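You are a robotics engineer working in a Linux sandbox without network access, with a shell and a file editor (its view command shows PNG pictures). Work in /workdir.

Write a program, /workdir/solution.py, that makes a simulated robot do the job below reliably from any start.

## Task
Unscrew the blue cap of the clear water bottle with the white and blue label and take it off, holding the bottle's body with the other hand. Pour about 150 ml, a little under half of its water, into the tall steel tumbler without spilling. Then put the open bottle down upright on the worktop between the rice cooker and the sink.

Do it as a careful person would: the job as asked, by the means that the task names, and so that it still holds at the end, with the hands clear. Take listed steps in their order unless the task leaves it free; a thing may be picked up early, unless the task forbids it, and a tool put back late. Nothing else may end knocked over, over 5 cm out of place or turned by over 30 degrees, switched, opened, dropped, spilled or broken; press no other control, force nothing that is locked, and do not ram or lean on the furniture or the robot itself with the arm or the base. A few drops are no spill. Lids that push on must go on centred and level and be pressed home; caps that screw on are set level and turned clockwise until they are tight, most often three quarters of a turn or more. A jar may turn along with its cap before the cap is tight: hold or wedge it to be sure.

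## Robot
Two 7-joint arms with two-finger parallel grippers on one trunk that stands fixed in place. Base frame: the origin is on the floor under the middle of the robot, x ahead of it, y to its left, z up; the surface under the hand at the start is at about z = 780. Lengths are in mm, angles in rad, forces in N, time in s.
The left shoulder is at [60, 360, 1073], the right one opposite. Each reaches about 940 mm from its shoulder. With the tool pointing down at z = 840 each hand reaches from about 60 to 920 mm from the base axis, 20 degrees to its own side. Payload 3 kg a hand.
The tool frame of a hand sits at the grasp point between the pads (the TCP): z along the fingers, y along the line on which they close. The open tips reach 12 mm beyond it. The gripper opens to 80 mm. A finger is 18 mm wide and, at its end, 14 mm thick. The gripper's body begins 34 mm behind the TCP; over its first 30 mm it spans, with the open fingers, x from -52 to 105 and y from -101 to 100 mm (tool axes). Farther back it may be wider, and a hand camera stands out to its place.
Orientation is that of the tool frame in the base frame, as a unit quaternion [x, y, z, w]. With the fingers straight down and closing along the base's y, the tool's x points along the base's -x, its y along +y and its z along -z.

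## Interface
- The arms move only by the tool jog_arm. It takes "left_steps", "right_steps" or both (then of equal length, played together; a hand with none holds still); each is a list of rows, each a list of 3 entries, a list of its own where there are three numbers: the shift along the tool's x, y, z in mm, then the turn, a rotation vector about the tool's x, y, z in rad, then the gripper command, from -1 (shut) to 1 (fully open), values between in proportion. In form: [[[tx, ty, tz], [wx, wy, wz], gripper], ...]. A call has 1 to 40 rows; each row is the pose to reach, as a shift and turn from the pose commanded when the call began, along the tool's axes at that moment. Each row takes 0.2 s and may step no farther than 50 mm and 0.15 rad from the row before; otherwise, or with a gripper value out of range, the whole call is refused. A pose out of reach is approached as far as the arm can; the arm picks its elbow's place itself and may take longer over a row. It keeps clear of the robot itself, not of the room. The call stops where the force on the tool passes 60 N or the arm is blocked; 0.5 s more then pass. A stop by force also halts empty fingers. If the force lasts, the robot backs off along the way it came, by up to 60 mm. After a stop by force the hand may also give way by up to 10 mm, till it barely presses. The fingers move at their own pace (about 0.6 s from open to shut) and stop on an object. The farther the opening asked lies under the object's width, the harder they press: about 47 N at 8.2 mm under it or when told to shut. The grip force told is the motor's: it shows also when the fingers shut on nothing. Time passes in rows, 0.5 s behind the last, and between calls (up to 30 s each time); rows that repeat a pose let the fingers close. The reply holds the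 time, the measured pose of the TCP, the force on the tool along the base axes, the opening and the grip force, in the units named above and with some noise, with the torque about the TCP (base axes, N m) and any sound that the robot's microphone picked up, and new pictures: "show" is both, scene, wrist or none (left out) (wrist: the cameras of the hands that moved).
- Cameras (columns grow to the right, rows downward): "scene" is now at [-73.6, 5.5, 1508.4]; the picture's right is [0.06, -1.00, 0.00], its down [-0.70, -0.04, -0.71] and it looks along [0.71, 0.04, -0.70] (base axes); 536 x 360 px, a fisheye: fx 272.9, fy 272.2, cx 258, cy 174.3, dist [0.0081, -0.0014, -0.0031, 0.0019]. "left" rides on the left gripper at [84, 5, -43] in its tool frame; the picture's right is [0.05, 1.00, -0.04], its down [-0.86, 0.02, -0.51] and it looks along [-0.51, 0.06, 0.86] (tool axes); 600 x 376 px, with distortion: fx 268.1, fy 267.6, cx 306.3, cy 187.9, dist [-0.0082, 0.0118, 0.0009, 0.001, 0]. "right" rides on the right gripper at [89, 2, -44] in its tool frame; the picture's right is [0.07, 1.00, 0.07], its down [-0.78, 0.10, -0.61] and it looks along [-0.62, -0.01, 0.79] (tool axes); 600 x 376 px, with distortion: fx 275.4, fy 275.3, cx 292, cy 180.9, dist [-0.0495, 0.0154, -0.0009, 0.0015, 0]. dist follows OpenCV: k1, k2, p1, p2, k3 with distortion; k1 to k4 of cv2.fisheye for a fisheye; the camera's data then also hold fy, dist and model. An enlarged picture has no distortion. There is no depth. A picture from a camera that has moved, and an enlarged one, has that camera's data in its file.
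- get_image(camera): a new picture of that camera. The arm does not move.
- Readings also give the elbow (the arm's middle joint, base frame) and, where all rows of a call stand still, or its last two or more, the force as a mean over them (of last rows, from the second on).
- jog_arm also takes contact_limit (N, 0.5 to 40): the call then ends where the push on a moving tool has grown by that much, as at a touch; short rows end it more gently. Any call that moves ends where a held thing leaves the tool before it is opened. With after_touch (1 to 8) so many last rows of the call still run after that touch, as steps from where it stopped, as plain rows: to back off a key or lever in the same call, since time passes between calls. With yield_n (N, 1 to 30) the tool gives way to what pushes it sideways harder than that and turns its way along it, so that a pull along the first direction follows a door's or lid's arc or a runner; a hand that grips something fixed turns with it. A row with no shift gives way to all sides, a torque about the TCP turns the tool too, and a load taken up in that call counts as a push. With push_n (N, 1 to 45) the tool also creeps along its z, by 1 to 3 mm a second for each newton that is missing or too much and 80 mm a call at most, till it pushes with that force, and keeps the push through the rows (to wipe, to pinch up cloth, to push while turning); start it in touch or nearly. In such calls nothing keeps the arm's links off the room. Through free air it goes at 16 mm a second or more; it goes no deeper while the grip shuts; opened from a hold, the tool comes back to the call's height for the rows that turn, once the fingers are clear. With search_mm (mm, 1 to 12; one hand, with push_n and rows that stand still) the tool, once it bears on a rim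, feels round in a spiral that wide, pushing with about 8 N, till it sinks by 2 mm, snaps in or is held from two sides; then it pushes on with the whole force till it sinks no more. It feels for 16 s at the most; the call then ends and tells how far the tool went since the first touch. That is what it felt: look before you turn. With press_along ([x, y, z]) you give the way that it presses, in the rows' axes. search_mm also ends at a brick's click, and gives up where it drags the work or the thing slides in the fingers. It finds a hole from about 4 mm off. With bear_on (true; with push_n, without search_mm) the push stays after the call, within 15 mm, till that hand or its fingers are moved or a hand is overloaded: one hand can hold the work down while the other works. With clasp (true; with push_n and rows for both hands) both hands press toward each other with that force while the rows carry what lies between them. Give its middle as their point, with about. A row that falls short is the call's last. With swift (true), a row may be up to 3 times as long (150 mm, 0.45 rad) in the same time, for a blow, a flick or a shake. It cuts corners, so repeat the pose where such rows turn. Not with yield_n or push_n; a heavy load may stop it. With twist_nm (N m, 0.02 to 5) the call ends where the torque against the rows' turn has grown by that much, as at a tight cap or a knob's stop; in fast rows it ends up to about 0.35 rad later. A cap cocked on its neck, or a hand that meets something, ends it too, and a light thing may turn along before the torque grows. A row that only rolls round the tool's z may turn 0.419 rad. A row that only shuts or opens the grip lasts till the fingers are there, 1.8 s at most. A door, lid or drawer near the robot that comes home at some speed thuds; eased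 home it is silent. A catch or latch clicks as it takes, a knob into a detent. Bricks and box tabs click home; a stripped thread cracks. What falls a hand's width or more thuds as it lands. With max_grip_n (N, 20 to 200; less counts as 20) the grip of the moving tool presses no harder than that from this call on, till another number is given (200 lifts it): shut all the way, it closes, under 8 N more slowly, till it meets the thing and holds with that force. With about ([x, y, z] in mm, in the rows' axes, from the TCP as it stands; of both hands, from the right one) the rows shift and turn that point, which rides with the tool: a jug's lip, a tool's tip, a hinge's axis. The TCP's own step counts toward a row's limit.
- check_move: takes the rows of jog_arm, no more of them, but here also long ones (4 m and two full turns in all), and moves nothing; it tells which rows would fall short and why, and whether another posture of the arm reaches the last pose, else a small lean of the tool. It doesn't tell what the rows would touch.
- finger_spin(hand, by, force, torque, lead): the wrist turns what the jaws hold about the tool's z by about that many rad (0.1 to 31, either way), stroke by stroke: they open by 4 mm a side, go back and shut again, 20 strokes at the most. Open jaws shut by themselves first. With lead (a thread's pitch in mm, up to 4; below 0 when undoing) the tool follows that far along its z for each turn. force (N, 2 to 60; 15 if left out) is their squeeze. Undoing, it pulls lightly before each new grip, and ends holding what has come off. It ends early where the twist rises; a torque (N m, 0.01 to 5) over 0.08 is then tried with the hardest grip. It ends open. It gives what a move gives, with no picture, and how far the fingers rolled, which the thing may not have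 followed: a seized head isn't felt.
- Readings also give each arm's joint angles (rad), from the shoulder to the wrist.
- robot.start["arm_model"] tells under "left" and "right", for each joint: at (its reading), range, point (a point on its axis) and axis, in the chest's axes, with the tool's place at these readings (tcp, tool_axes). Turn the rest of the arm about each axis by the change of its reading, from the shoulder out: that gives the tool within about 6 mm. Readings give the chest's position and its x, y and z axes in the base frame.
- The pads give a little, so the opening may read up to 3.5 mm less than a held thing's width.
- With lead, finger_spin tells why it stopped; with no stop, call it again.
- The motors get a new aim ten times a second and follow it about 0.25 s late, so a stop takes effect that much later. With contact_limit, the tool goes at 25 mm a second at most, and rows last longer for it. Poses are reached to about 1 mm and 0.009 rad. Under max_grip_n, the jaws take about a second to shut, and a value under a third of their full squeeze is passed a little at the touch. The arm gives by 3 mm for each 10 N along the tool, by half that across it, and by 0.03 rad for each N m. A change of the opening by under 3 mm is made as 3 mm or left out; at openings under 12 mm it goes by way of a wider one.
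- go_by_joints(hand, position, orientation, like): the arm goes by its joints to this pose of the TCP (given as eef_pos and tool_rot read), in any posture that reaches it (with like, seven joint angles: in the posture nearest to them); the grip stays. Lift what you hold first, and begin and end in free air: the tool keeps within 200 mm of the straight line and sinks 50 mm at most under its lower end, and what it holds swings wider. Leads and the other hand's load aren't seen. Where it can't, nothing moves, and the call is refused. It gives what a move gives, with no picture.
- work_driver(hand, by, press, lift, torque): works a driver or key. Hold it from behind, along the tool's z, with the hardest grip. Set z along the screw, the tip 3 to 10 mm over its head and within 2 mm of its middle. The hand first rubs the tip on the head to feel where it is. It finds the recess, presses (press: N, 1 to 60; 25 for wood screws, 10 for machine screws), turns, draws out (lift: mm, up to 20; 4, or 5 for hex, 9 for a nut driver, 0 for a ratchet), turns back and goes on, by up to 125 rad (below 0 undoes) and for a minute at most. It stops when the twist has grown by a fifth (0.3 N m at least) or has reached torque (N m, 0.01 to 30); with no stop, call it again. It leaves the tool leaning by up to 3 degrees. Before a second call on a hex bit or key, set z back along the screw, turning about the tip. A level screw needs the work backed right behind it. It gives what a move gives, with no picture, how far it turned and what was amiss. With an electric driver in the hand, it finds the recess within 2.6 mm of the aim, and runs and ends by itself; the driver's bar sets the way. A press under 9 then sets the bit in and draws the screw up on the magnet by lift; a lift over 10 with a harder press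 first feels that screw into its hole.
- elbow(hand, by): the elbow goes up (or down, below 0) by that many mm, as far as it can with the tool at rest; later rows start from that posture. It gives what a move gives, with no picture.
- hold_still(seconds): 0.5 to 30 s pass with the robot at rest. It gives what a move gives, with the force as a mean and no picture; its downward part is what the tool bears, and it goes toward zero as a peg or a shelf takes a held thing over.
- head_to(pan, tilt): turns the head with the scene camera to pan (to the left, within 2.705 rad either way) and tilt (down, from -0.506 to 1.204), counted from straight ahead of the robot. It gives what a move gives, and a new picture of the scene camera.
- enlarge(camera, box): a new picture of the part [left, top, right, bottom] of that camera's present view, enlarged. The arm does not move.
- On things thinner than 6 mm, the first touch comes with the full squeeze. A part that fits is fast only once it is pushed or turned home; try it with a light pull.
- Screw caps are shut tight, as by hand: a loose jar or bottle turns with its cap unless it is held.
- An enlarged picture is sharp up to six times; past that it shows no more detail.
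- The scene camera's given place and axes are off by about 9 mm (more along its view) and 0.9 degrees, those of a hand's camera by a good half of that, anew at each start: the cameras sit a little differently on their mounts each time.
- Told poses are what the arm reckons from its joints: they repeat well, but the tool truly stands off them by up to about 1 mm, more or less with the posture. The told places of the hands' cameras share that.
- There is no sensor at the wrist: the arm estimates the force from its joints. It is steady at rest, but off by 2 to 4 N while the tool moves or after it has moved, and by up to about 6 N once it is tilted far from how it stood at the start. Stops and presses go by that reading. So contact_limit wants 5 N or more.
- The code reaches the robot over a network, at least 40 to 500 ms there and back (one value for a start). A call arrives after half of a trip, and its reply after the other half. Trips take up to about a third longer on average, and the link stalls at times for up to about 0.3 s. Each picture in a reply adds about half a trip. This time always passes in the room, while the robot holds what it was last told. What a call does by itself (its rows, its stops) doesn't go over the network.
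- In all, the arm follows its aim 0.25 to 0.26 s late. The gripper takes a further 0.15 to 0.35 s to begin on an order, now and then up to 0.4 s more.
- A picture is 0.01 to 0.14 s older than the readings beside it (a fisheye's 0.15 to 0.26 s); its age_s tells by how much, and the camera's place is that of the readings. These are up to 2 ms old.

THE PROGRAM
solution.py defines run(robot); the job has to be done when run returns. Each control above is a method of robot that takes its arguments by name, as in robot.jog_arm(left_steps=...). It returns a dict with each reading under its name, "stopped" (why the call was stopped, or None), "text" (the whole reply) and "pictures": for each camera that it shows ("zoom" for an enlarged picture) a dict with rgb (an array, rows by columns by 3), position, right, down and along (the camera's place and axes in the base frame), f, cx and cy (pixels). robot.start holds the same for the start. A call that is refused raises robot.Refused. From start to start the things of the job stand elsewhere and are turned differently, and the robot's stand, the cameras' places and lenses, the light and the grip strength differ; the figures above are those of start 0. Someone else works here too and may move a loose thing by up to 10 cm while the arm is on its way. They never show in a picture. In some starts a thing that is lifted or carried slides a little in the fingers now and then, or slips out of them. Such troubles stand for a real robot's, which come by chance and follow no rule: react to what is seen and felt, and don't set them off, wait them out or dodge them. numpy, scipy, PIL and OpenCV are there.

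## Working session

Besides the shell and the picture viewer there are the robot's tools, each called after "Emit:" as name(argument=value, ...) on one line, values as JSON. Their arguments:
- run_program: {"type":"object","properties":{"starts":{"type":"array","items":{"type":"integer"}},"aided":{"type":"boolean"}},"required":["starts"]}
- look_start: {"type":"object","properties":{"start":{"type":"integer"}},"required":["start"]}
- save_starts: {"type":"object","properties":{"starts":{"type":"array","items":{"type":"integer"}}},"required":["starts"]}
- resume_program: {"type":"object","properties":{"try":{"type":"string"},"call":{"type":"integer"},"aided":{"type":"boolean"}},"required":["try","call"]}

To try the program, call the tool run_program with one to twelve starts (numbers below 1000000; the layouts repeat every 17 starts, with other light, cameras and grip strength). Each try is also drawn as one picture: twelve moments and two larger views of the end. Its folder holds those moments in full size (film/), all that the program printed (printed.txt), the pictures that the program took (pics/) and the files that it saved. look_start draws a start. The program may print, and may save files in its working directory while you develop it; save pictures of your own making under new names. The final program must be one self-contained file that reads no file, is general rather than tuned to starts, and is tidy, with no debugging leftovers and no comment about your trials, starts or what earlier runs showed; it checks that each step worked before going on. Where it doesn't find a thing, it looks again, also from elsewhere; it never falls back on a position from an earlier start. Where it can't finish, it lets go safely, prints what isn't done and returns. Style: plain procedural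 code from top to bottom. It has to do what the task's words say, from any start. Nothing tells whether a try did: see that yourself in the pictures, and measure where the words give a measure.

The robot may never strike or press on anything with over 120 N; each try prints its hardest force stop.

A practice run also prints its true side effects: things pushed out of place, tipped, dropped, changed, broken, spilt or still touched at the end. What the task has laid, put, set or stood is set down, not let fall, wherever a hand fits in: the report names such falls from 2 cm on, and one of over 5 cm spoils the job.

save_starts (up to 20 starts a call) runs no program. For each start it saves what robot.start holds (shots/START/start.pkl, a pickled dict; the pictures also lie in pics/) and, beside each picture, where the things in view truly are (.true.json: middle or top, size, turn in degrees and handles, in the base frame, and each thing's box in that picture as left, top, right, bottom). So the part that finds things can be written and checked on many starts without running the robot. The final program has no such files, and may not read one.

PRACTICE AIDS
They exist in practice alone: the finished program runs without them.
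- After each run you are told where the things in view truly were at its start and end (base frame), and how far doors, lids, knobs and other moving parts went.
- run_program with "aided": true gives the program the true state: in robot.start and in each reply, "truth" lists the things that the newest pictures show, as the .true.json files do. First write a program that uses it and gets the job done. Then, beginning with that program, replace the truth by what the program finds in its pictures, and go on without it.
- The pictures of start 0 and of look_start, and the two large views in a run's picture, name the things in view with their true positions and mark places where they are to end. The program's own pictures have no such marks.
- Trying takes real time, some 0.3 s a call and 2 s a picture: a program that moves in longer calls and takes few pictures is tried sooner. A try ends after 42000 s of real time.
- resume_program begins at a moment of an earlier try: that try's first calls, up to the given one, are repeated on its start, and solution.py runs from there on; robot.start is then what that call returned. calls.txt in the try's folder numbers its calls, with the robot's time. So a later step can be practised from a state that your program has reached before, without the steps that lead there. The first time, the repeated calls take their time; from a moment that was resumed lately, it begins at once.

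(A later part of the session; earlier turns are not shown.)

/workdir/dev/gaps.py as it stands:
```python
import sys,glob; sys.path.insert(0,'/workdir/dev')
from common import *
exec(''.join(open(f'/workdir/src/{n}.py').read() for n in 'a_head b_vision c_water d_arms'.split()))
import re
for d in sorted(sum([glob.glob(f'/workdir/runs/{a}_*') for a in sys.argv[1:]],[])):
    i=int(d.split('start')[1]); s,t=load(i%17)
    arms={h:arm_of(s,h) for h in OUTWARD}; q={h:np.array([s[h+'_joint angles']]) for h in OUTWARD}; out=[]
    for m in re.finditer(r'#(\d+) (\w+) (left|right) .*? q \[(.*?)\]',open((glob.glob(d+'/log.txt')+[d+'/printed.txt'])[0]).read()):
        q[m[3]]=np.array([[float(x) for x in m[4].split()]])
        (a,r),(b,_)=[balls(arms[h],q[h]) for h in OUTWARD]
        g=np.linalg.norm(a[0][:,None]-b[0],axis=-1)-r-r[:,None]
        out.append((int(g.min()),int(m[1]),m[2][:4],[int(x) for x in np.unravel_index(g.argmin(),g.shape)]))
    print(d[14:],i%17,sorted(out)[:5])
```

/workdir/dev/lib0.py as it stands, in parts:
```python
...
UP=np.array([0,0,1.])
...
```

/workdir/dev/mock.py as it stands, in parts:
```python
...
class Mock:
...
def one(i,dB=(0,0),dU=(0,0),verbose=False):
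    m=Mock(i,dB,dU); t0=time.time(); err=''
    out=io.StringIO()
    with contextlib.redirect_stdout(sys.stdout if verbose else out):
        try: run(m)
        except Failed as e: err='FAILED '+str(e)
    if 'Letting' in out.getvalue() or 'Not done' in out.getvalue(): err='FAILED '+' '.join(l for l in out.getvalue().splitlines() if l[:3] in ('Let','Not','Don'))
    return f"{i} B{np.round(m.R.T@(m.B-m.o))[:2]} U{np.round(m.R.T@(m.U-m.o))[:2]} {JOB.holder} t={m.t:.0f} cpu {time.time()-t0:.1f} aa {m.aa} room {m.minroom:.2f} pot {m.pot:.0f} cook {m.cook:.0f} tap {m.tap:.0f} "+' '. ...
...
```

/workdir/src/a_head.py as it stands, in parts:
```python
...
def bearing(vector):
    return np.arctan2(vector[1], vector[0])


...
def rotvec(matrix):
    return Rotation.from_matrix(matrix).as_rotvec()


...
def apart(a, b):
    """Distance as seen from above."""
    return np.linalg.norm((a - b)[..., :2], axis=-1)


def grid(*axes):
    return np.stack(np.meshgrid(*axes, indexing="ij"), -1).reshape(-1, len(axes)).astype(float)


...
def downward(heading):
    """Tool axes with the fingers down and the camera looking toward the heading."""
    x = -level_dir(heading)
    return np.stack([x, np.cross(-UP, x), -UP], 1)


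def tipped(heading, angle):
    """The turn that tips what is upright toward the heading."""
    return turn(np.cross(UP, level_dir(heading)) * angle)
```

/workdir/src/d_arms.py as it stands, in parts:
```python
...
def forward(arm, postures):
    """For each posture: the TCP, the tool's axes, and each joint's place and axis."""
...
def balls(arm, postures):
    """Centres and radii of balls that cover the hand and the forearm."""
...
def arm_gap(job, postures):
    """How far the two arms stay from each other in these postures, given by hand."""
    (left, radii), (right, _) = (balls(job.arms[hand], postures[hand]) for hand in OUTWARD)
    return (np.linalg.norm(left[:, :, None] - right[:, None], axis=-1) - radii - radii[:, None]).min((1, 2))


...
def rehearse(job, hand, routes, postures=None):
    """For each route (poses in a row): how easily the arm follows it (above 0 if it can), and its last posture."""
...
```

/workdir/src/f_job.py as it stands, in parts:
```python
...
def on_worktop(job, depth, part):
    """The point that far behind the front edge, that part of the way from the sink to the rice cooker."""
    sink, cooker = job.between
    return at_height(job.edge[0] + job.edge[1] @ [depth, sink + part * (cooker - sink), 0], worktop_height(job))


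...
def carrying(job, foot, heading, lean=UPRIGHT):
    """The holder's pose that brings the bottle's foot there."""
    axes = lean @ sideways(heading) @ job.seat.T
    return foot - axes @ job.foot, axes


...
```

```bash
cd /workdir && cat > /tmp/t2.py <<'E'
import sys; sys.argv=['x']
exec(open('/workdir/dev/mock.py').read().split("if __name__")[0])
names='h-y h0 h+y cam h140 h230 w0 wb f80 f170 f250 f330 elbow'.split()
def arm2(s):
    a,r=balls(s.arms['left'],s.q['left']); b,_=balls(s.arms['right'],s.q['right'])
    D=(np.linalg.norm(a[0][:,None]-b[0],axis=-1)-r-r[:,None]); d=D.min(); i,j=np.unravel_index(D.argmin(),D.shape)
    if d<25: print('      t %.1f gap %.0f L %s R %s'%(s.t,d,names[i],names[j]), s.q['right'][0,6].round(2), forward(s.arms['right'],s.q['right'])[0].round(), forward(s.arms['left'],s.q['left'])[0].round())
    s.aa=min(getattr(s,'aa',(999,0)),(round(d),round(s.t)))
Mock.arm2=arm2
for i in (1,18,35,52,69,86):
    print(one(i,verbose=(i==1)))
E
python3 /tmp/t2.py | grep -v "gauge\|tilts"
```

```text
   between [array([465., 328., 774.]), array([-73., 886., 774.])]
   choose watch [  0.4 110. ] ease 0.50 best 0.50
   swing_in [1.05 0.5 ] 0.5 0.5 [ 0.56  0.59 -0.33  2.37 -1.55  1.39 -0.21]
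   choose grip the bottle [0.] ease 0.50 best 0.50
   held [-80.    0.    2.5] squint [ 0.  0. -0.] level 130.0 ml 361
   choose bring the bottle nearer [60.   -0.21  0.45  0.7 ] ease 0.46 best 0.50
      t 46.4 gap 24 L f330 R f80 -0.69 [[ 619.  192. 1060.]] [[618. 235. 847.]]
      t 46.6 gap 22 L f330 R f80 -0.4 [[ 619.  192. 1060.]] [[618. 235. 847.]]
      t 46.8 gap 20 L f330 R f80 -0.12 [[ 619.  192. 1060.]] [[618. 235. 847.]]
      t 47.0 gap 19 L f330 R f80 0.17 [[ 619.  192. 1060.]] [[618. 235. 847.]]
      t 47.2 gap 17 L f330 R f80 0.46 [[ 619.  192. 1060.]] [[618. 235. 847.]]
      t 47.4 gap 16 L f330 R f80 0.75 [[ 619.  192. 1060.]] [[618. 235. 847.]]
      t 49.0 gap 11 L f330 R f80 0.74 [[ 619.  195. 1043.]] [[618. 235. 847.]]
      t 49.2 gap 9 L f330 R f80 0.74 [[ 619.  199. 1027.]] [[618. 235. 847.]]
      t 49.4 gap 7 L f330 R f80 0.74 [[ 619.  202. 1011.]] [[618. 235. 847.]]
      t 49.6 gap 8 L f330 R f80 0.74 [[619. 206. 994.]] [[618. 235. 847.]]
      t 49.8 gap 4 L f250 R f80 0.74 [[619. 208. 985.]] [[618. 235. 847.]]
      t 49.8 gap 4 L f250 R f80 -3.5 [[619. 208. 985.]] [[618. 235. 847.]]
      t 49.8 gap 4 L f250 R f80 -3.1 [[619. 208. 985.]] [[618. 235. 847.]]
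      t 49.8 gap 4 L f250 R f80 -2.7 [[619. 208. 985.]] [[618. 235. 847.]]
      t 49.8 gap 4 L f250 R f80 -2.3 [[619. 208. 985.]] [[618. 235. 847.]]
      t 49.8 gap 4 L f250 R f80 -1.9 [[619. 208. 985.]] [[618. 235. 847.]]
      t 49.8 gap 4 L f250 R f80 -1.5 [[619. 208. 985.]] [[618. 235. 847.]]
      t 49.8 gap 4 L f250 R f80 -1.1 [[619. 208. 985.]] [[618. 235. 847.]]
      t 49.8 gap 4 L f250 R f80 -0.7 [[619. 208. 985.]] [[618. 235. 847.]]
      t 49.8 gap 4 L f250 R f80 -0.3 [[619. 208. 985.]] [[618. 235. 847.]]
      t 49.8 gap 4 L f250 R f80 0.1 [[619. 208. 985.]] [[618. 235. 847.]]
      t 49.8 gap 4 L f250 R f80 0.5 [[619. 208. 985.]] [[618. 235. 847.]]
      t 49.8 gap 4 L f250 R f80 0.9 [[619. 208. 985.]] [[618. 235. 847.]]
      t 49.8 gap 4 L f250 R f80 1.3 [[619. 208. 985.]] [[618. 235. 847.]]
      t 49.8 gap 4 L f250 R f80 1.7 [[619. 208. 985.]] [[618. 235. 847.]]
      t 74.8 gap 8 L f330 R f80 -3.4 [[619. 206. 995.]] [[618. 235. 847.]]
      t 75.0 gap 7 L f330 R f80 -3.4 [[ 619.  204. 1005.]] [[618. 235. 847.]]
      t 75.2 gap 8 L f330 R f80 -3.4 [[ 619.  201. 1018.]] [[618. 235. 847.]]
      t 75.4 gap 9 L f330 R f80 -3.39 [[ 619.  198. 1032.]] [[618. 235. 847.]]
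      t 75.6 gap 12 L f330 R f80 -3.39 [[ 619.  195. 1045.]] [[618. 235. 847.]]
      t 75.8 gap 16 L f330 R f80 -3.39 [[ 619.  192. 1059.]] [[618. 235. 847.]]
      t 76.8 gap 14 L f330 R f80 -3.07 [[ 619.  192. 1059.]] [[618. 235. 847.]]
      t 77.0 gap 12 L f330 R f80 -2.74 [[ 619.  192. 1059.]] [[618. 235. 847.]]
      t 77.2 gap 11 L f330 R f80 -2.41 [[ 619.  192. 1059.]] [[618. 235. 847.]]
      t 77.4 gap 9 L f330 R f80 -2.09 [[ 619.  192. 1059.]] [[618. 235. 847.]]
      t 77.6 gap 8 L f330 R f80 -1.76 [[ 619.  192. 1059.]] [[618. 235. 847.]]
      t 77.8 gap 7 L f330 R f80 -1.43 [[ 619.  192. 1059.]] [[618. 235. 847.]]
      t 78.0 gap 5 L f330 R f80 -1.11 [[ 619.  192. 1059.]] [[618. 235. 847.]]
      t 78.2 gap 4 L f330 R f80 -0.78 [[ 619.  192. 1059.]] [[618. 235. 847.]]
      t 78.4 gap 3 L f330 R f80 -0.45 [[ 619.  192. 1059.]] [[618. 235. 847.]]
      t 78.6 gap 2 L f330 R f80 -0.12 [[ 619.  192. 1059.]] [[618. 235. 847.]]
   choose set the cap down [150.     0.69   0.     0.  ] ease -1.00 best -1.00
      t 79.6 gap 5 L f330 R f80 -0.12 [[ 619.  192. 1059.]] [[618. 240. 855.]]
      t 79.8 gap 9 L f330 R f80 -0.12 [[ 619.  192. 1059.]] [[618. 244. 863.]]
      t 80.0 gap 16 L f330 R f80 -0.12 [[ 619.  192. 1059.]] [[618. 248. 871.]]
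      t 80.2 gap 24 L f330 R f80 -0.12 [[ 619.  192. 1059.]] [[619. 252. 879.]]
   choose stand the bottle down [150.    0.5   1.2] ease 0.37 best 0.37
   choose set the cap down [60.   -0.21  0.2   0.  ] ease 0.31 best 0.36
   cling 171 0.4093567251461988
   choose watch [  0.4 110. ] ease 0.50 best 0.50
   choose pour [1.05 1.25] ease 0.42 best 0.45
   choose stand the bottle down [190.    0.5   1.2] ease 0.50 best 0.50
Done: poured about 156 ml.
1 B[ -46. -310.] U[ 255. -116.] left t=151 cpu 2.1 aa (2, 79) room 0.25 pot 145 cook 400 tap 217 watch:0.50 swing:0.50[1.05, 0.5] grip:0.50 bring:0.46[60.0, -0.21, 0.45, 0.7] set:-1.00[150.0, 0.69, 0.0, 0.0] stand:0.37[150.0, 0.5, 1.2] set:0.31[60.0, -0.21, 0.2, 0.0] watch:0.50 pour:0.42[1.05, 1.25] stand:0.50[190.0, 0.5, 1.2] 
18 B[ -46. -310.] U[ 255. -116.] left t=152 cpu 2.0 aa (0, 79) room 0.25 pot 145 cook 400 tap 217 watch:0.50 swing:0.50[1.05, 0.5] grip:0.50 bring:0.46[60.0, -0.21, 0.45, 0.7] set:-1.00[150.0, 0.69, 0.0, 0.0] stand:0.36[150.0, 0.5, 1.2] set:0.30[60.0, -0.21, 0.2, 0.0] watch:0.50 pour:0.42[1.05, 1.25] stand:0.50[190.0, 0.5, 1.2] 
35 B[ -46. -310.] U[ 255. -116.] left t=152 cpu 2.0 aa (0, 79) room 0.25 pot 145 cook 400 tap 212 watch:0.50 swing:0.50[1.05, 0.5] grip:0.50 bring:0.46[60.0, -0.21, 0.45, 0.7] set:-1.00[150.0, 0.69, 0.0, 0.0] stand:0.36[150.0, 0.5, 1.2] set:0.31[60.0, -0.21, 0.2, -0.6] watch:0.50 pour:0.42[1.05, 1.25] stand:0.50[190.0, 0.5, 1.2] 
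52 B[ -46. -310.] U[ 255. -116.] left t=152 cpu 2.1 aa (2, 79) room 0.25 pot 145 cook 400 tap 217 watch:0.50 swing:0.50[1.05, 0.5] grip:0.50 bring:0.46[60.0, -0.21, 0.45, 0.7] set:-1.00[150.0, 0.69, 0.0, 0.0] stand:0.38[150.0, 0.5, 1.2] set:0.32[60.0, -0.21, 0.2, 0.0] watch:0.50 pour:0.42[1.05, 1.25] stand:0.50[190.0, 0.5, 1.2] 
69 B[ -46. -310.] U[ 255. -116.] left t=152 cpu 2.1 aa (3, 79) room 0.25 pot 145 cook 400 tap 218 watch:0.50 swing:0.50[1.05, 0.5] grip:0.50 bring:0.46[60.0, -0.21, 0.45, 0.7] set:-1.00[150.0, 0.69, 0.0, 0.0] stand:0.37[150.0, 0.5, 1.2] set:0.30[60.0, -0.21, 0.2, 0.0] watch:0.50 pour:0.42[1.05, 1.25] stand:0.50[190.0, 0.5, 1.2] 
86 B[ -46. -310.] U[ 255. -116.] left t=152 cpu 2.0 aa (2, 79) room 0.25 pot 145 cook 400 tap 217 watch:0.50 swing:0.50[1.05, 0.5] grip:0.50 bring:0.46[60.0, -0.21, 0.45, 0.7] set:-1.00[150.0, 0.69, 0.0, 0.0] stand:0.37[150.0, 0.5, 1.2] set:0.31[60.0, -0.21, 0.2, 0.0] watch:0.50 pour:0.42[1.05, 1.25] stand:0.50[190.0, 0.5, 1.2] 
```

```bash
cd /workdir && cat > /tmp/t3.py <<'E'
import sys; sys.argv=['x']
exec(open('/workdir/dev/mock.py').read().split("if __name__")[0])
class Stop(Exception): pass
def present(job):
    hand, shoulder = job.holder, job.arms[job.helper].points[0]
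    def stance(depth, part, outward, veer):
        foot = on_worktop(job, depth, part)
        angle = max(apart(shoulder, foot) - DOWN_REACH, 0) / 400 / np.cos(veer)
        return (foot, bearing(foot - job.arms[hand].points[0]) + OUTWARD[hand] * outward,
                tipped(bearing(shoulder - foot) + OUTWARD[hand] * veer, angle))
    options=grid([60],[-0.33,-0.27,-0.21,-0.15],[0,0.15,0.3,0.45,0.6],[0,0.35,0.7,1.0])
    feet, headings, leans = (np.array(column) for column in zip(*[stance(*way) for way in options]))
    routes = {hand: [[carrying(job, *each)] for each in zip(feet, headings, leans)],
              job.helper: [[(foot + CAP_TOP * lean @ UP, lean @ downward(bearing(foot - shoulder)))]
                           for foot, lean in zip(feet, leans)]}
    R={each: rehearse(job, each, routes[each]) for each in OUTWARD}
    gaps = arm_gap(job, {each:R[each][1] for each in OUTWARD})
    el=forward(job.arms[hand],R[hand][1])[2][:,3]
    for k,o in enumerate(options): print(o,feet[k].round(),'lean %.2f'%np.linalg.norm(rotvec(leans[k])),'ease %.2f %.2f gap %.0f'%(R[hand][0][k],R[job.helper][0][k],gaps[k]),el[k].round(),R[hand][1][k])
    raise Stop
try: one(1,verbose=True)
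except Stop: pass
E
python3 /tmp/t3.py | grep -v "gauge\|tilts"; python3 dev/gaps.py 015
```

```text
   between [array([465., 328., 774.]), array([-73., 886., 774.])]
   choose watch [  0.4 110. ] ease 0.50 best 0.50
   swing_in [1.05 0.5 ] 0.5 0.5 [ 0.56  0.59 -0.33  2.37 -1.55  1.39 -0.21]
   choose grip the bottle [0.] ease 0.50 best 0.50
   held [-80.    0.    2.5] squint [ 0.  0. -0.] level 130.0 ml 361
[60.   -0.33  0.    0.  ] [686. 186. 774.] lean 0.16 ease -0.90 -0.01 gap 14 [ 268.  190. 1259.] [ 0.83  0.73 -0.48  2.26 -2.86  1.39  0.12]
[60.   -0.33  0.    0.35] [686. 186. 774.] lean 0.17 ease -1.14 0.28 gap 31 [ 266.  195. 1266.] [ 0.81  0.7  -0.46  2.24 -2.86  1.31  0.07]
[60.   -0.33  0.    0.7 ] [686. 186. 774.] lean 0.21 ease -1.35 0.50 gap 46 [ 265.  203. 1273.] [ 0.79  0.67 -0.44  2.22 -2.86  1.21  0.01]
[60.   -0.33  0.    1.  ] [686. 186. 774.] lean 0.30 ease -1.44 0.50 gap 47 [ 266.  214. 1281.] [ 0.75  0.64 -0.4   2.17 -2.86  1.05 -0.1 ]
[60.   -0.33  0.15  0.  ] [686. 186. 774.] lean 0.16 ease 0.11 -0.01 gap 10 [ 267.  190. 1260.] [ 0.81  0.72 -0.4   2.23 -2.75  1.37  0.04]
[60.   -0.33  0.15  0.35] [686. 186. 774.] lean 0.17 ease 0.10 0.28 gap 27 [ 267.  195. 1265.] [ 0.79  0.7  -0.39  2.22 -2.76  1.31 -0.02]
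[60.   -0.33  0.15  0.7 ] [686. 186. 774.] lean 0.21 ease 0.09 0.50 gap 50 [ 266.  201. 1271.] [ 0.77  0.68 -0.38  2.2  -2.78  1.22 -0.1 ]
[60.   -0.33  0.15  1.  ] [686. 186. 774.] lean 0.30 ease 0.09 0.50 gap 53 [ 266.  209. 1277.] [ 0.74  0.65 -0.36  2.16 -2.78  1.08 -0.22]
[60.   -0.33  0.3   0.  ] [686. 186. 774.] lean 0.16 ease 0.31 -0.01 gap 6 [ 266.  185. 1256.] [ 0.81  0.73 -0.36  2.2  -2.55  1.36 -0.04]
[60.   -0.33  0.3   0.35] [686. 186. 774.] lean 0.17 ease 0.30 0.28 gap 22 [ 266.  189. 1261.] [ 0.8   0.72 -0.35  2.19 -2.56  1.31 -0.1 ]
[60.   -0.33  0.3   0.7 ] [686. 186. 774.] lean 0.21 ease 0.29 0.50 gap 45 [ 265.  194. 1265.] [ 0.79  0.7  -0.34  2.17 -2.57  1.24 -0.19]
[60.   -0.33  0.3   1.  ] [686. 186. 774.] lean 0.30 ease 0.30 0.50 gap 53 [ 266.  200. 1270.] [ 0.76  0.68 -0.33  2.14 -2.56  1.13 -0.32]
[60.   -0.33  0.45  0.  ] [686. 186. 774.] lean 0.16 ease 0.47 -0.01 gap 2 [ 266.  179. 1251.] [ 0.82  0.75 -0.32  2.15 -2.36  1.37 -0.12]
[60.   -0.33  0.45  0.35] [686. 186. 774.] lean 0.17 ease 0.47 0.28 gap 18 [ 266.  182. 1254.] [ 0.81  0.74 -0.32  2.14 -2.37  1.33 -0.18]
[60.   -0.33  0.45  0.7 ] [686. 186. 774.] lean 0.21 ease 0.42 0.50 gap 40 [ 266.  186. 1257.] [ 0.8   0.72 -0.31  2.12 -2.37  1.27 -0.27]
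[60.   -0.33  0.45  1.  ] [686. 186. 774.] lean 0.30 ease 0.33 0.50 gap 49 [ 267.  190. 1261.] [ 0.78  0.71 -0.3   2.1  -2.36  1.19 -0.41]
[60.   -0.33  0.6   0.  ] [686. 186. 774.] lean 0.16 ease 0.46 -0.01 gap -0 [ 267.  173. 1243.] [ 0.82  0.77 -0.28  2.09 -2.17  1.39 -0.19]
[60.   -0.33  0.6   0.35] [686. 186. 774.] lean 0.17 ease 0.46 0.28 gap 15 [ 267.  175. 1245.] [ 0.81  0.77 -0.28  2.08 -2.18  1.36 -0.26]
[60.   -0.33  0.6   0.7 ] [686. 186. 774.] lean 0.21 ease 0.38 0.50 gap 36 [ 268.  177. 1247.] [ 0.8   0.76 -0.28  2.06 -2.18  1.32 -0.35]
[60.   -0.33  0.6   1.  ] [686. 186. 774.] lean 0.30 ease 0.26 0.50 gap 47 [ 269.  180. 1249.] [ 0.79  0.76 -0.27  2.04 -2.17  1.26 -0.49]
[60.   -0.27  0.    0.  ] [653. 220. 774.] lean 0.16 ease -0.73 -0.75 gap -1 [ 261.  196. 1272.] [ 0.84  0.68 -0.49  2.38 -2.86  1.46  0.13]
[60.   -0.27  0.    0.35] [653. 220. 774.] lean 0.17 ease -1.01 -0.49 gap 18 [ 258.  202. 1279.] [ 0.82  0.65 -0.49  2.37 -2.86  1.38  0.08]
[60.   -0.27  0.    0.7 ] [653. 220. 774.] lean 0.21 ease -1.25 -0.12 gap 41 [ 256.  211. 1288.] [ 0.8   0.62 -0.47  2.35 -2.86  1.28  0.01]
[60.   -0.27  0.    1.  ] [653. 220. 774.] lean 0.30 ease -1.38 0.48 gap 47 [ 255.  223. 1296.] [ 0.76  0.58 -0.43  2.31 -2.86  1.12 -0.09]
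[60.   -0.27  0.15  0.  ] [653. 220. 774.] lean 0.16 ease 0.13 -0.75 gap -4 [ 260.  195. 1272.] [ 0.82  0.68 -0.42  2.36 -2.73  1.44  0.06]
[60.   -0.27  0.15  0.35] [653. 220. 774.] lean 0.17 ease 0.11 -0.49 gap 12 [ 258.  201. 1279.] [ 0.81  0.65 -0.41  2.35 -2.75  1.37 -0.  ]
[60.   -0.27  0.15  0.7 ] [653. 220. 774.] lean 0.21 ease 0.10 -0.12 gap 36 [ 257.  208. 1285.] [ 0.79  0.62 -0.4   2.33 -2.76  1.28 -0.08]
[60.   -0.27  0.15  1.  ] [653. 220. 774.] lean 0.30 ease 0.09 0.48 gap 52 [ 256.  217. 1292.] [ 0.76  0.59 -0.38  2.3  -2.77  1.15 -0.2 ]
[60.   -0.27  0.3   0.  ] [653. 220. 774.] lean 0.16 ease 0.33 -0.75 gap -9 [ 258.  190. 1269.] [ 0.82  0.68 -0.37  2.32 -2.53  1.42 -0.01]
[60.   -0.27  0.3   0.35] [653. 220. 774.] lean 0.17 ease 0.32 -0.49 gap 7 [ 257.  195. 1274.] [ 0.81  0.66 -0.37  2.32 -2.54  1.37 -0.07]
[60.   -0.27  0.3   0.7 ] [653. 220. 774.] lean 0.21 ease 0.31 -0.12 gap 29 [ 257.  200. 1280.] [ 0.8   0.64 -0.36  2.3  -2.55  1.3  -0.16]
[60.   -0.27  0.3   1.  ] [653. 220. 774.] lean 0.30 ease 0.31 0.48 gap 53 [ 256.  208. 1286.] [ 0.77  0.62 -0.35  2.27 -2.55  1.19 -0.28]
[60.   -0.27  0.45  0.  ] [653. 220. 774.] lean 0.16 ease 0.47 -0.75 gap -13 [ 258.  184. 1264.] [ 0.83  0.7  -0.33  2.27 -2.34  1.42 -0.08]
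[60.   -0.27  0.45  0.35] [653. 220. 774.] lean 0.17 ease 0.48 -0.49 gap 2 [ 258.  188. 1268.] [ 0.82  0.69 -0.33  2.27 -2.35  1.38 -0.14]
[60.   -0.27  0.45  0.7 ] [653. 220. 774.] lean 0.21 ease 0.42 -0.12 gap 24 [ 258.  192. 1272.] [ 0.81  0.67 -0.32  2.25 -2.35  1.32 -0.23]
[60.   -0.27  0.45  1.  ] [653. 220. 774.] lean 0.30 ease 0.33 0.48 gap 50 [ 258.  198. 1276.] [ 0.79  0.65 -0.31  2.23 -2.35  1.24 -0.37]
[60.   -0.27  0.6   0.  ] [653. 220. 774.] lean 0.16 ease 0.46 -0.75 gap -16 [ 260.  179. 1258.] [ 0.82  0.72 -0.29  2.21 -2.15  1.43 -0.15]
[60.   -0.27  0.6   0.35] [653. 220. 774.] lean 0.17 ease 0.46 -0.49 gap -1 [ 260.  181. 1260.] [ 0.82  0.71 -0.29  2.2  -2.16  1.4  -0.21]
[60.   -0.27  0.6   0.7 ] [653. 220. 774.] lean 0.21 ease 0.38 -0.12 gap 19 [ 260.  184. 1262.] [ 0.81  0.7  -0.29  2.19 -2.16  1.36 -0.3 ]
[60.   -0.27  0.6   1.  ] [653. 220. 774.] lean 0.30 ease 0.26 0.48 gap 47 [ 261.  187. 1265.] [ 0.8   0.7  -0.28  2.17 -2.16  1.3  -0.44]
[60.   -0.21  0.    0.  ] [621. 253. 774.] lean 0.17 ease -0.45 -1.25 gap -21 [ 256.  201. 1281.] [ 0.84  0.65 -0.51  2.5  -2.86  1.53  0.14]
[60.   -0.21  0.    0.35] [621. 253. 774.] lean 0.18 ease -0.79 -1.10 gap 5 [ 252.  208. 1290.] [ 0.83  0.61 -0.51  2.49 -2.86  1.45  0.09]
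[60.   -0.21  0.    0.7 ] [621. 253. 774.] lean 0.22 ease -1.09 -0.81 gap 29 [ 249.  219. 1299.] [ 0.81  0.57 -0.49  2.48 -2.86  1.34  0.01]
[60.   -0.21  0.    1.  ] [621. 253. 774.] lean 0.31 ease -1.27 -0.26 gap 47 [ 246.  232. 1310.] [ 0.76  0.52 -0.46  2.44 -2.86  1.18 -0.09]
[60.   -0.21  0.15  0.  ] [621. 253. 774.] lean 0.17 ease 0.16 -1.25 gap -21 [ 254.  199. 1281.] [ 0.83  0.64 -0.44  2.48 -2.7   1.51  0.08]
[60.   -0.21  0.15  0.35] [621. 253. 774.] lean 0.18 ease 0.14 -1.10 gap -2 [ 252.  206. 1289.] [ 0.82  0.61 -0.43  2.47 -2.72  1.44  0.02]
[60.   -0.21  0.15  0.7 ] [621. 253. 774.] lean 0.22 ease 0.12 -0.81 gap 22 [ 249.  215. 1297.] [ 0.8   0.58 -0.42  2.45 -2.74  1.34 -0.07]
[60.   -0.21  0.15  1.  ] [621. 253. 774.] lean 0.31 ease 0.11 -0.26 gap 52 [ 247.  226. 1305.] [ 0.76  0.54 -0.4   2.42 -2.75  1.2  -0.19]
[60.   -0.21  0.3   0.  ] [621. 253. 774.] lean 0.17 ease 0.36 -1.25 gap -24 [ 252.  194. 1279.] [ 0.83  0.65 -0.38  2.44 -2.5   1.49  0.02]
[60.   -0.21  0.3   0.35] [621. 253. 774.] lean 0.18 ease 0.34 -1.10 gap -8 [ 251.  200. 1285.] [ 0.82  0.62 -0.38  2.43 -2.52  1.43 -0.05]
[60.   -0.21  0.3   0.7 ] [621. 253. 774.] lean 0.22 ease 0.33 -0.81 gap 15 [ 249.  207. 1291.] [ 0.81  0.6  -0.38  2.42 -2.53  1.36 -0.13]
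[60.   -0.21  0.3   1.  ] [621. 253. 774.] lean 0.31 ease 0.32 -0.26 gap 52 [ 248.  215. 1298.] [ 0.78  0.57 -0.36  2.39 -2.54  1.24 -0.27]
[60.   -0.21  0.45  0.  ] [621. 253. 774.] lean 0.17 ease 0.46 -1.25 gap -28 [ 252.  189. 1274.] [ 0.83  0.66 -0.34  2.39 -2.31  1.48 -0.04]
[60.   -0.21  0.45  0.35] [621. 253. 774.] lean 0.18 ease 0.46 -1.10 gap -13 [ 251.  193. 1279.] [ 0.83  0.64 -0.34  2.38 -2.32  1.43 -0.11]
[60.   -0.21  0.45  0.7 ] [621. 253. 774.] lean 0.22 ease 0.41 -0.81 gap 9 [ 250.  198. 1284.] [ 0.81  0.62 -0.33  2.37 -2.33  1.38 -0.2 ]
[60.   -0.21  0.45  1.  ] [621. 253. 774.] lean 0.31 ease 0.31 -0.26 gap 44 [ 250.  204. 1289.] [ 0.79  0.6  -0.32  2.34 -2.33  1.29 -0.34]
[60.   -0.21  0.6   0.  ] [621. 253. 774.] lean 0.17 ease 0.46 -1.25 gap -30 [ 254.  183. 1268.] [ 0.83  0.68 -0.3   2.32 -2.12  1.48 -0.1 ]
[60.   -0.21  0.6   0.35] [621. 253. 774.] lean 0.18 ease 0.44 -1.10 gap -17 [ 253.  186. 1271.] [ 0.83  0.67 -0.3   2.32 -2.13  1.45 -0.17]
[60.   -0.21  0.6   0.7 ] [621. 253. 774.] lean 0.22 ease 0.37 -0.81 gap 4 [ 253.  189. 1274.] [ 0.82  0.66 -0.29  2.31 -2.14  1.41 -0.26]
[60.   -0.21  0.6   1.  ] [621. 253. 774.] lean 0.31 ease 0.25 -0.26 gap 37 [ 253.  194. 1278.] [ 0.8   0.65 -0.29  2.28 -2.14  1.35 -0.4 ]
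[60.   -0.15  0.    0.  ] [589. 287. 774.] lean 0.18 ease -0.01 -1.66 gap -41 [ 253.  205. 1287.] [ 0.85  0.63 -0.52  2.61 -2.86  1.61  0.15]
[60.   -0.15  0.    0.35] [589. 287. 774.] lean 0.19 ease -0.45 -1.25 gap -13 [ 248.  214. 1297.] [ 0.84  0.58 -0.53  2.61 -2.86  1.52  0.09]
[60.   -0.15  0.    0.7 ] [589. 287. 774.] lean 0.23 ease -0.85 -1.23 gap 19 [ 243.  226. 1309.] [ 0.81  0.53 -0.52  2.59 -2.86  1.4   0.01]
[60.   -0.15  0.    1.  ] [589. 287. 774.] lean 0.33 ease -1.09 -0.87 gap 47 [ 237.  242. 1321.] [ 0.77  0.47 -0.49  2.55 -2.86  1.22 -0.11]
[60.   -0.15  0.15  0.  ] [589. 287. 774.] lean 0.18 ease 0.21 -1.66 gap -42 [ 249.  201. 1287.] [ 0.85  0.62 -0.45  2.58 -2.66  1.58  0.1 ]
[60.   -0.15  0.15  0.35] [589. 287. 774.] lean 0.19 ease 0.17 -1.25 gap -17 [ 246.  210. 1296.] [ 0.83  0.58 -0.45  2.58 -2.69  1.5   0.03]
[60.   -0.15  0.15  0.7 ] [589. 287. 774.] lean 0.23 ease 0.15 -1.23 gap 10 [ 243.  221. 1306.] [ 0.81  0.54 -0.44  2.56 -2.72  1.4  -0.06]
[60.   -0.15  0.15  1.  ] [589. 287. 774.] lean 0.33 ease 0.13 -0.87 gap 52 [ 239.  234. 1316.] [ 0.77  0.49 -0.43  2.53 -2.73  1.25 -0.19]
[60.   -0.15  0.3   0.  ] [589. 287. 774.] lean 0.18 ease 0.41 -1.66 gap -43 [ 248.  196. 1285.] [ 0.84  0.63 -0.39  2.54 -2.46  1.55  0.05]
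[60.   -0.15  0.3   0.35] [589. 287. 774.] lean 0.19 ease 0.38 -1.25 gap -22 [ 245.  203. 1292.] [ 0.83  0.6  -0.39  2.54 -2.48  1.49 -0.02]
[60.   -0.15  0.3   0.7 ] [589. 287. 774.] lean 0.23 ease 0.36 -1.23 gap 2 [ 243.  212. 1300.] [ 0.81  0.56 -0.39  2.53 -2.5   1.41 -0.12]
[60.   -0.15  0.3   1.  ] [589. 287. 774.] lean 0.33 ease 0.34 -0.87 gap 42 [ 240.  223. 1308.] [ 0.79  0.52 -0.38  2.5  -2.51  1.29 -0.26]
[60.   -0.15  0.45  0.  ] [589. 287. 774.] lean 0.18 ease 0.46 -1.66 gap -44 [ 248.  191. 1281.] [ 0.84  0.64 -0.34  2.49 -2.26  1.54 -0.  ]
[60.   -0.15  0.45  0.35] [589. 287. 774.] lean 0.19 ease 0.43 -1.25 gap -28 [ 246.  196. 1286.] [ 0.83  0.61 -0.34  2.48 -2.28  1.49 -0.08]
[60.   -0.15  0.45  0.7 ] [589. 287. 774.] lean 0.23 ease 0.37 -1.23 gap -5 [ 244.  203. 1292.] [ 0.82  0.59 -0.34  2.47 -2.29  1.43 -0.17]
[60.   -0.15  0.45  1.  ] [589. 287. 774.] lean 0.33 ease 0.27 -0.87 gap 32 [ 243.  211. 1299.] [ 0.8   0.56 -0.34  2.45 -2.3   1.34 -0.32]
[60.   -0.15  0.6   0.  ] [589. 287. 774.] lean 0.18 ease 0.45 -1.66 gap -45 [ 249.  186. 1276.] [ 0.84  0.65 -0.3   2.42 -2.08  1.53 -0.06]
[60.   -0.15  0.6   0.35] [589. 287. 774.] lean 0.19 ease 0.41 -1.25 gap -31 [ 248.  190. 1279.] [ 0.83  0.64 -0.3   2.42 -2.09  1.5  -0.13]
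[60.   -0.15  0.6   0.7 ] [589. 287. 774.] lean 0.23 ease 0.34 -1.23 gap -11 [ 247.  194. 1283.] [ 0.82  0.62 -0.3   2.41 -2.1   1.45 -0.23]
[60.   -0.15  0.6   1.  ] [589. 287. 774.] lean 0.33 ease 0.21 -0.87 gap 25 [ 247.  199. 1287.] [ 0.81  0.61 -0.3   2.39 -2.11  1.39 -0.38]
015_start111 9 [(0, 61, 'jog_', [7, 7]), (0, 62, 'jog_', [7, 7]), (0, 63, 'jog_', [7, 7]), (0, 64, 'jog_', [7, 7]), (4, 60, 'jog_', [7, 7])]
015_start112 10 [(-3, 61, 'jog_', [7, 7]), (-3, 62, 'jog_', [7, 7]), (-2, 63, 'jog_', [7, 7]), (-2, 64, 'jog_', [7, 7]), (0, 60, 'jog_', [7, 7])]
015_start113 11 [(-9, 63, 'jog_', [7, 7]), (-7, 60, 'jog_', [7, 7]), (-7, 61, 'jog_', [7, 7]), (-5, 59, 'jog_', [7, 7]), (-5, 62, 'jog_', [7, 7])]
015_start114 12 [(1, 60, 'jog_', [7, 7]), (1, 61, 'jog_', [7, 7]), (6, 63, 'jog_', [7, 7]), (7, 62, 'jog_', [7, 7]), (10, 59, 'jog_', [7, 7])]
015_start115 13 [(-2, 61, 'jog_', [7, 7]), (-2, 62, 'jog_', [7, 7]), (-2, 63, 'jog_', [7, 7]), (-1, 64, 'jog_', [7, 7]), (0, 60, 'jog_', [7, 7])]
015_start116 14 [(20, 62, 'jog_', [7, 7]), (20, 63, 'jog_', [7, 7]), (20, 64, 'jog_', [7, 7]), (22, 61, 'jog_', [7, 7]), (27, 65, 'jog_', [7, 7])]
015_start117 15 [(18, 59, 'jog_', [7, 7]), (18, 60, 'jog_', [7, 7]), (19, 58, 'jog_', [7, 7]), (19, 61, 'jog_', [7, 7]), (19, 62, 'jog_', [7, 7])]
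015_start118 16 [(9, 59, 'jog_', [7, 7]), (9, 60, 'jog_', [7, 7]), (10, 66, 'jog_', [7, 7]), (10, 71, 'jog_', [7, 7]), (10, 72, 'jog_', [7, 7])]
015_start119 0 [(49, 60, 'jog_', [3, 3]), (53, 61, 'fing', [2, 3]), (54, 65, 'jog_', [1, 0]), (54, 66, 'jog_', [1, 0]), (54, 67, 'jog_', [1, 0])]
015_start120 1 [(-4, 57, 'jog_', [11, 8]), (-4, 60, 'jog_', [11, 8]), (-3, 63, 'jog_', [10, 7]), (-2, 66, 'jog_', [11, 8]), (5, 64, 'fing', [10, 7])]
015_start121 2 [(43, 61, 'jog_', [3, 3]), (45, 62, 'fing', [3, 3]), (46, 66, 'jog_', [0, 0]), (46, 67, 'jog_', [0, 0]), (47, 65, 'jog_', [0, 0])]
015_start122 3 [(2, 61, 'jog_', [7, 7]), (2, 62, 'jog_', [7, 7]), (4, 60, 'jog_', [7, 7]), (4, 63, 'jog_', [7, 7]), (4, 64, 'jog_', [7, 7])]
```

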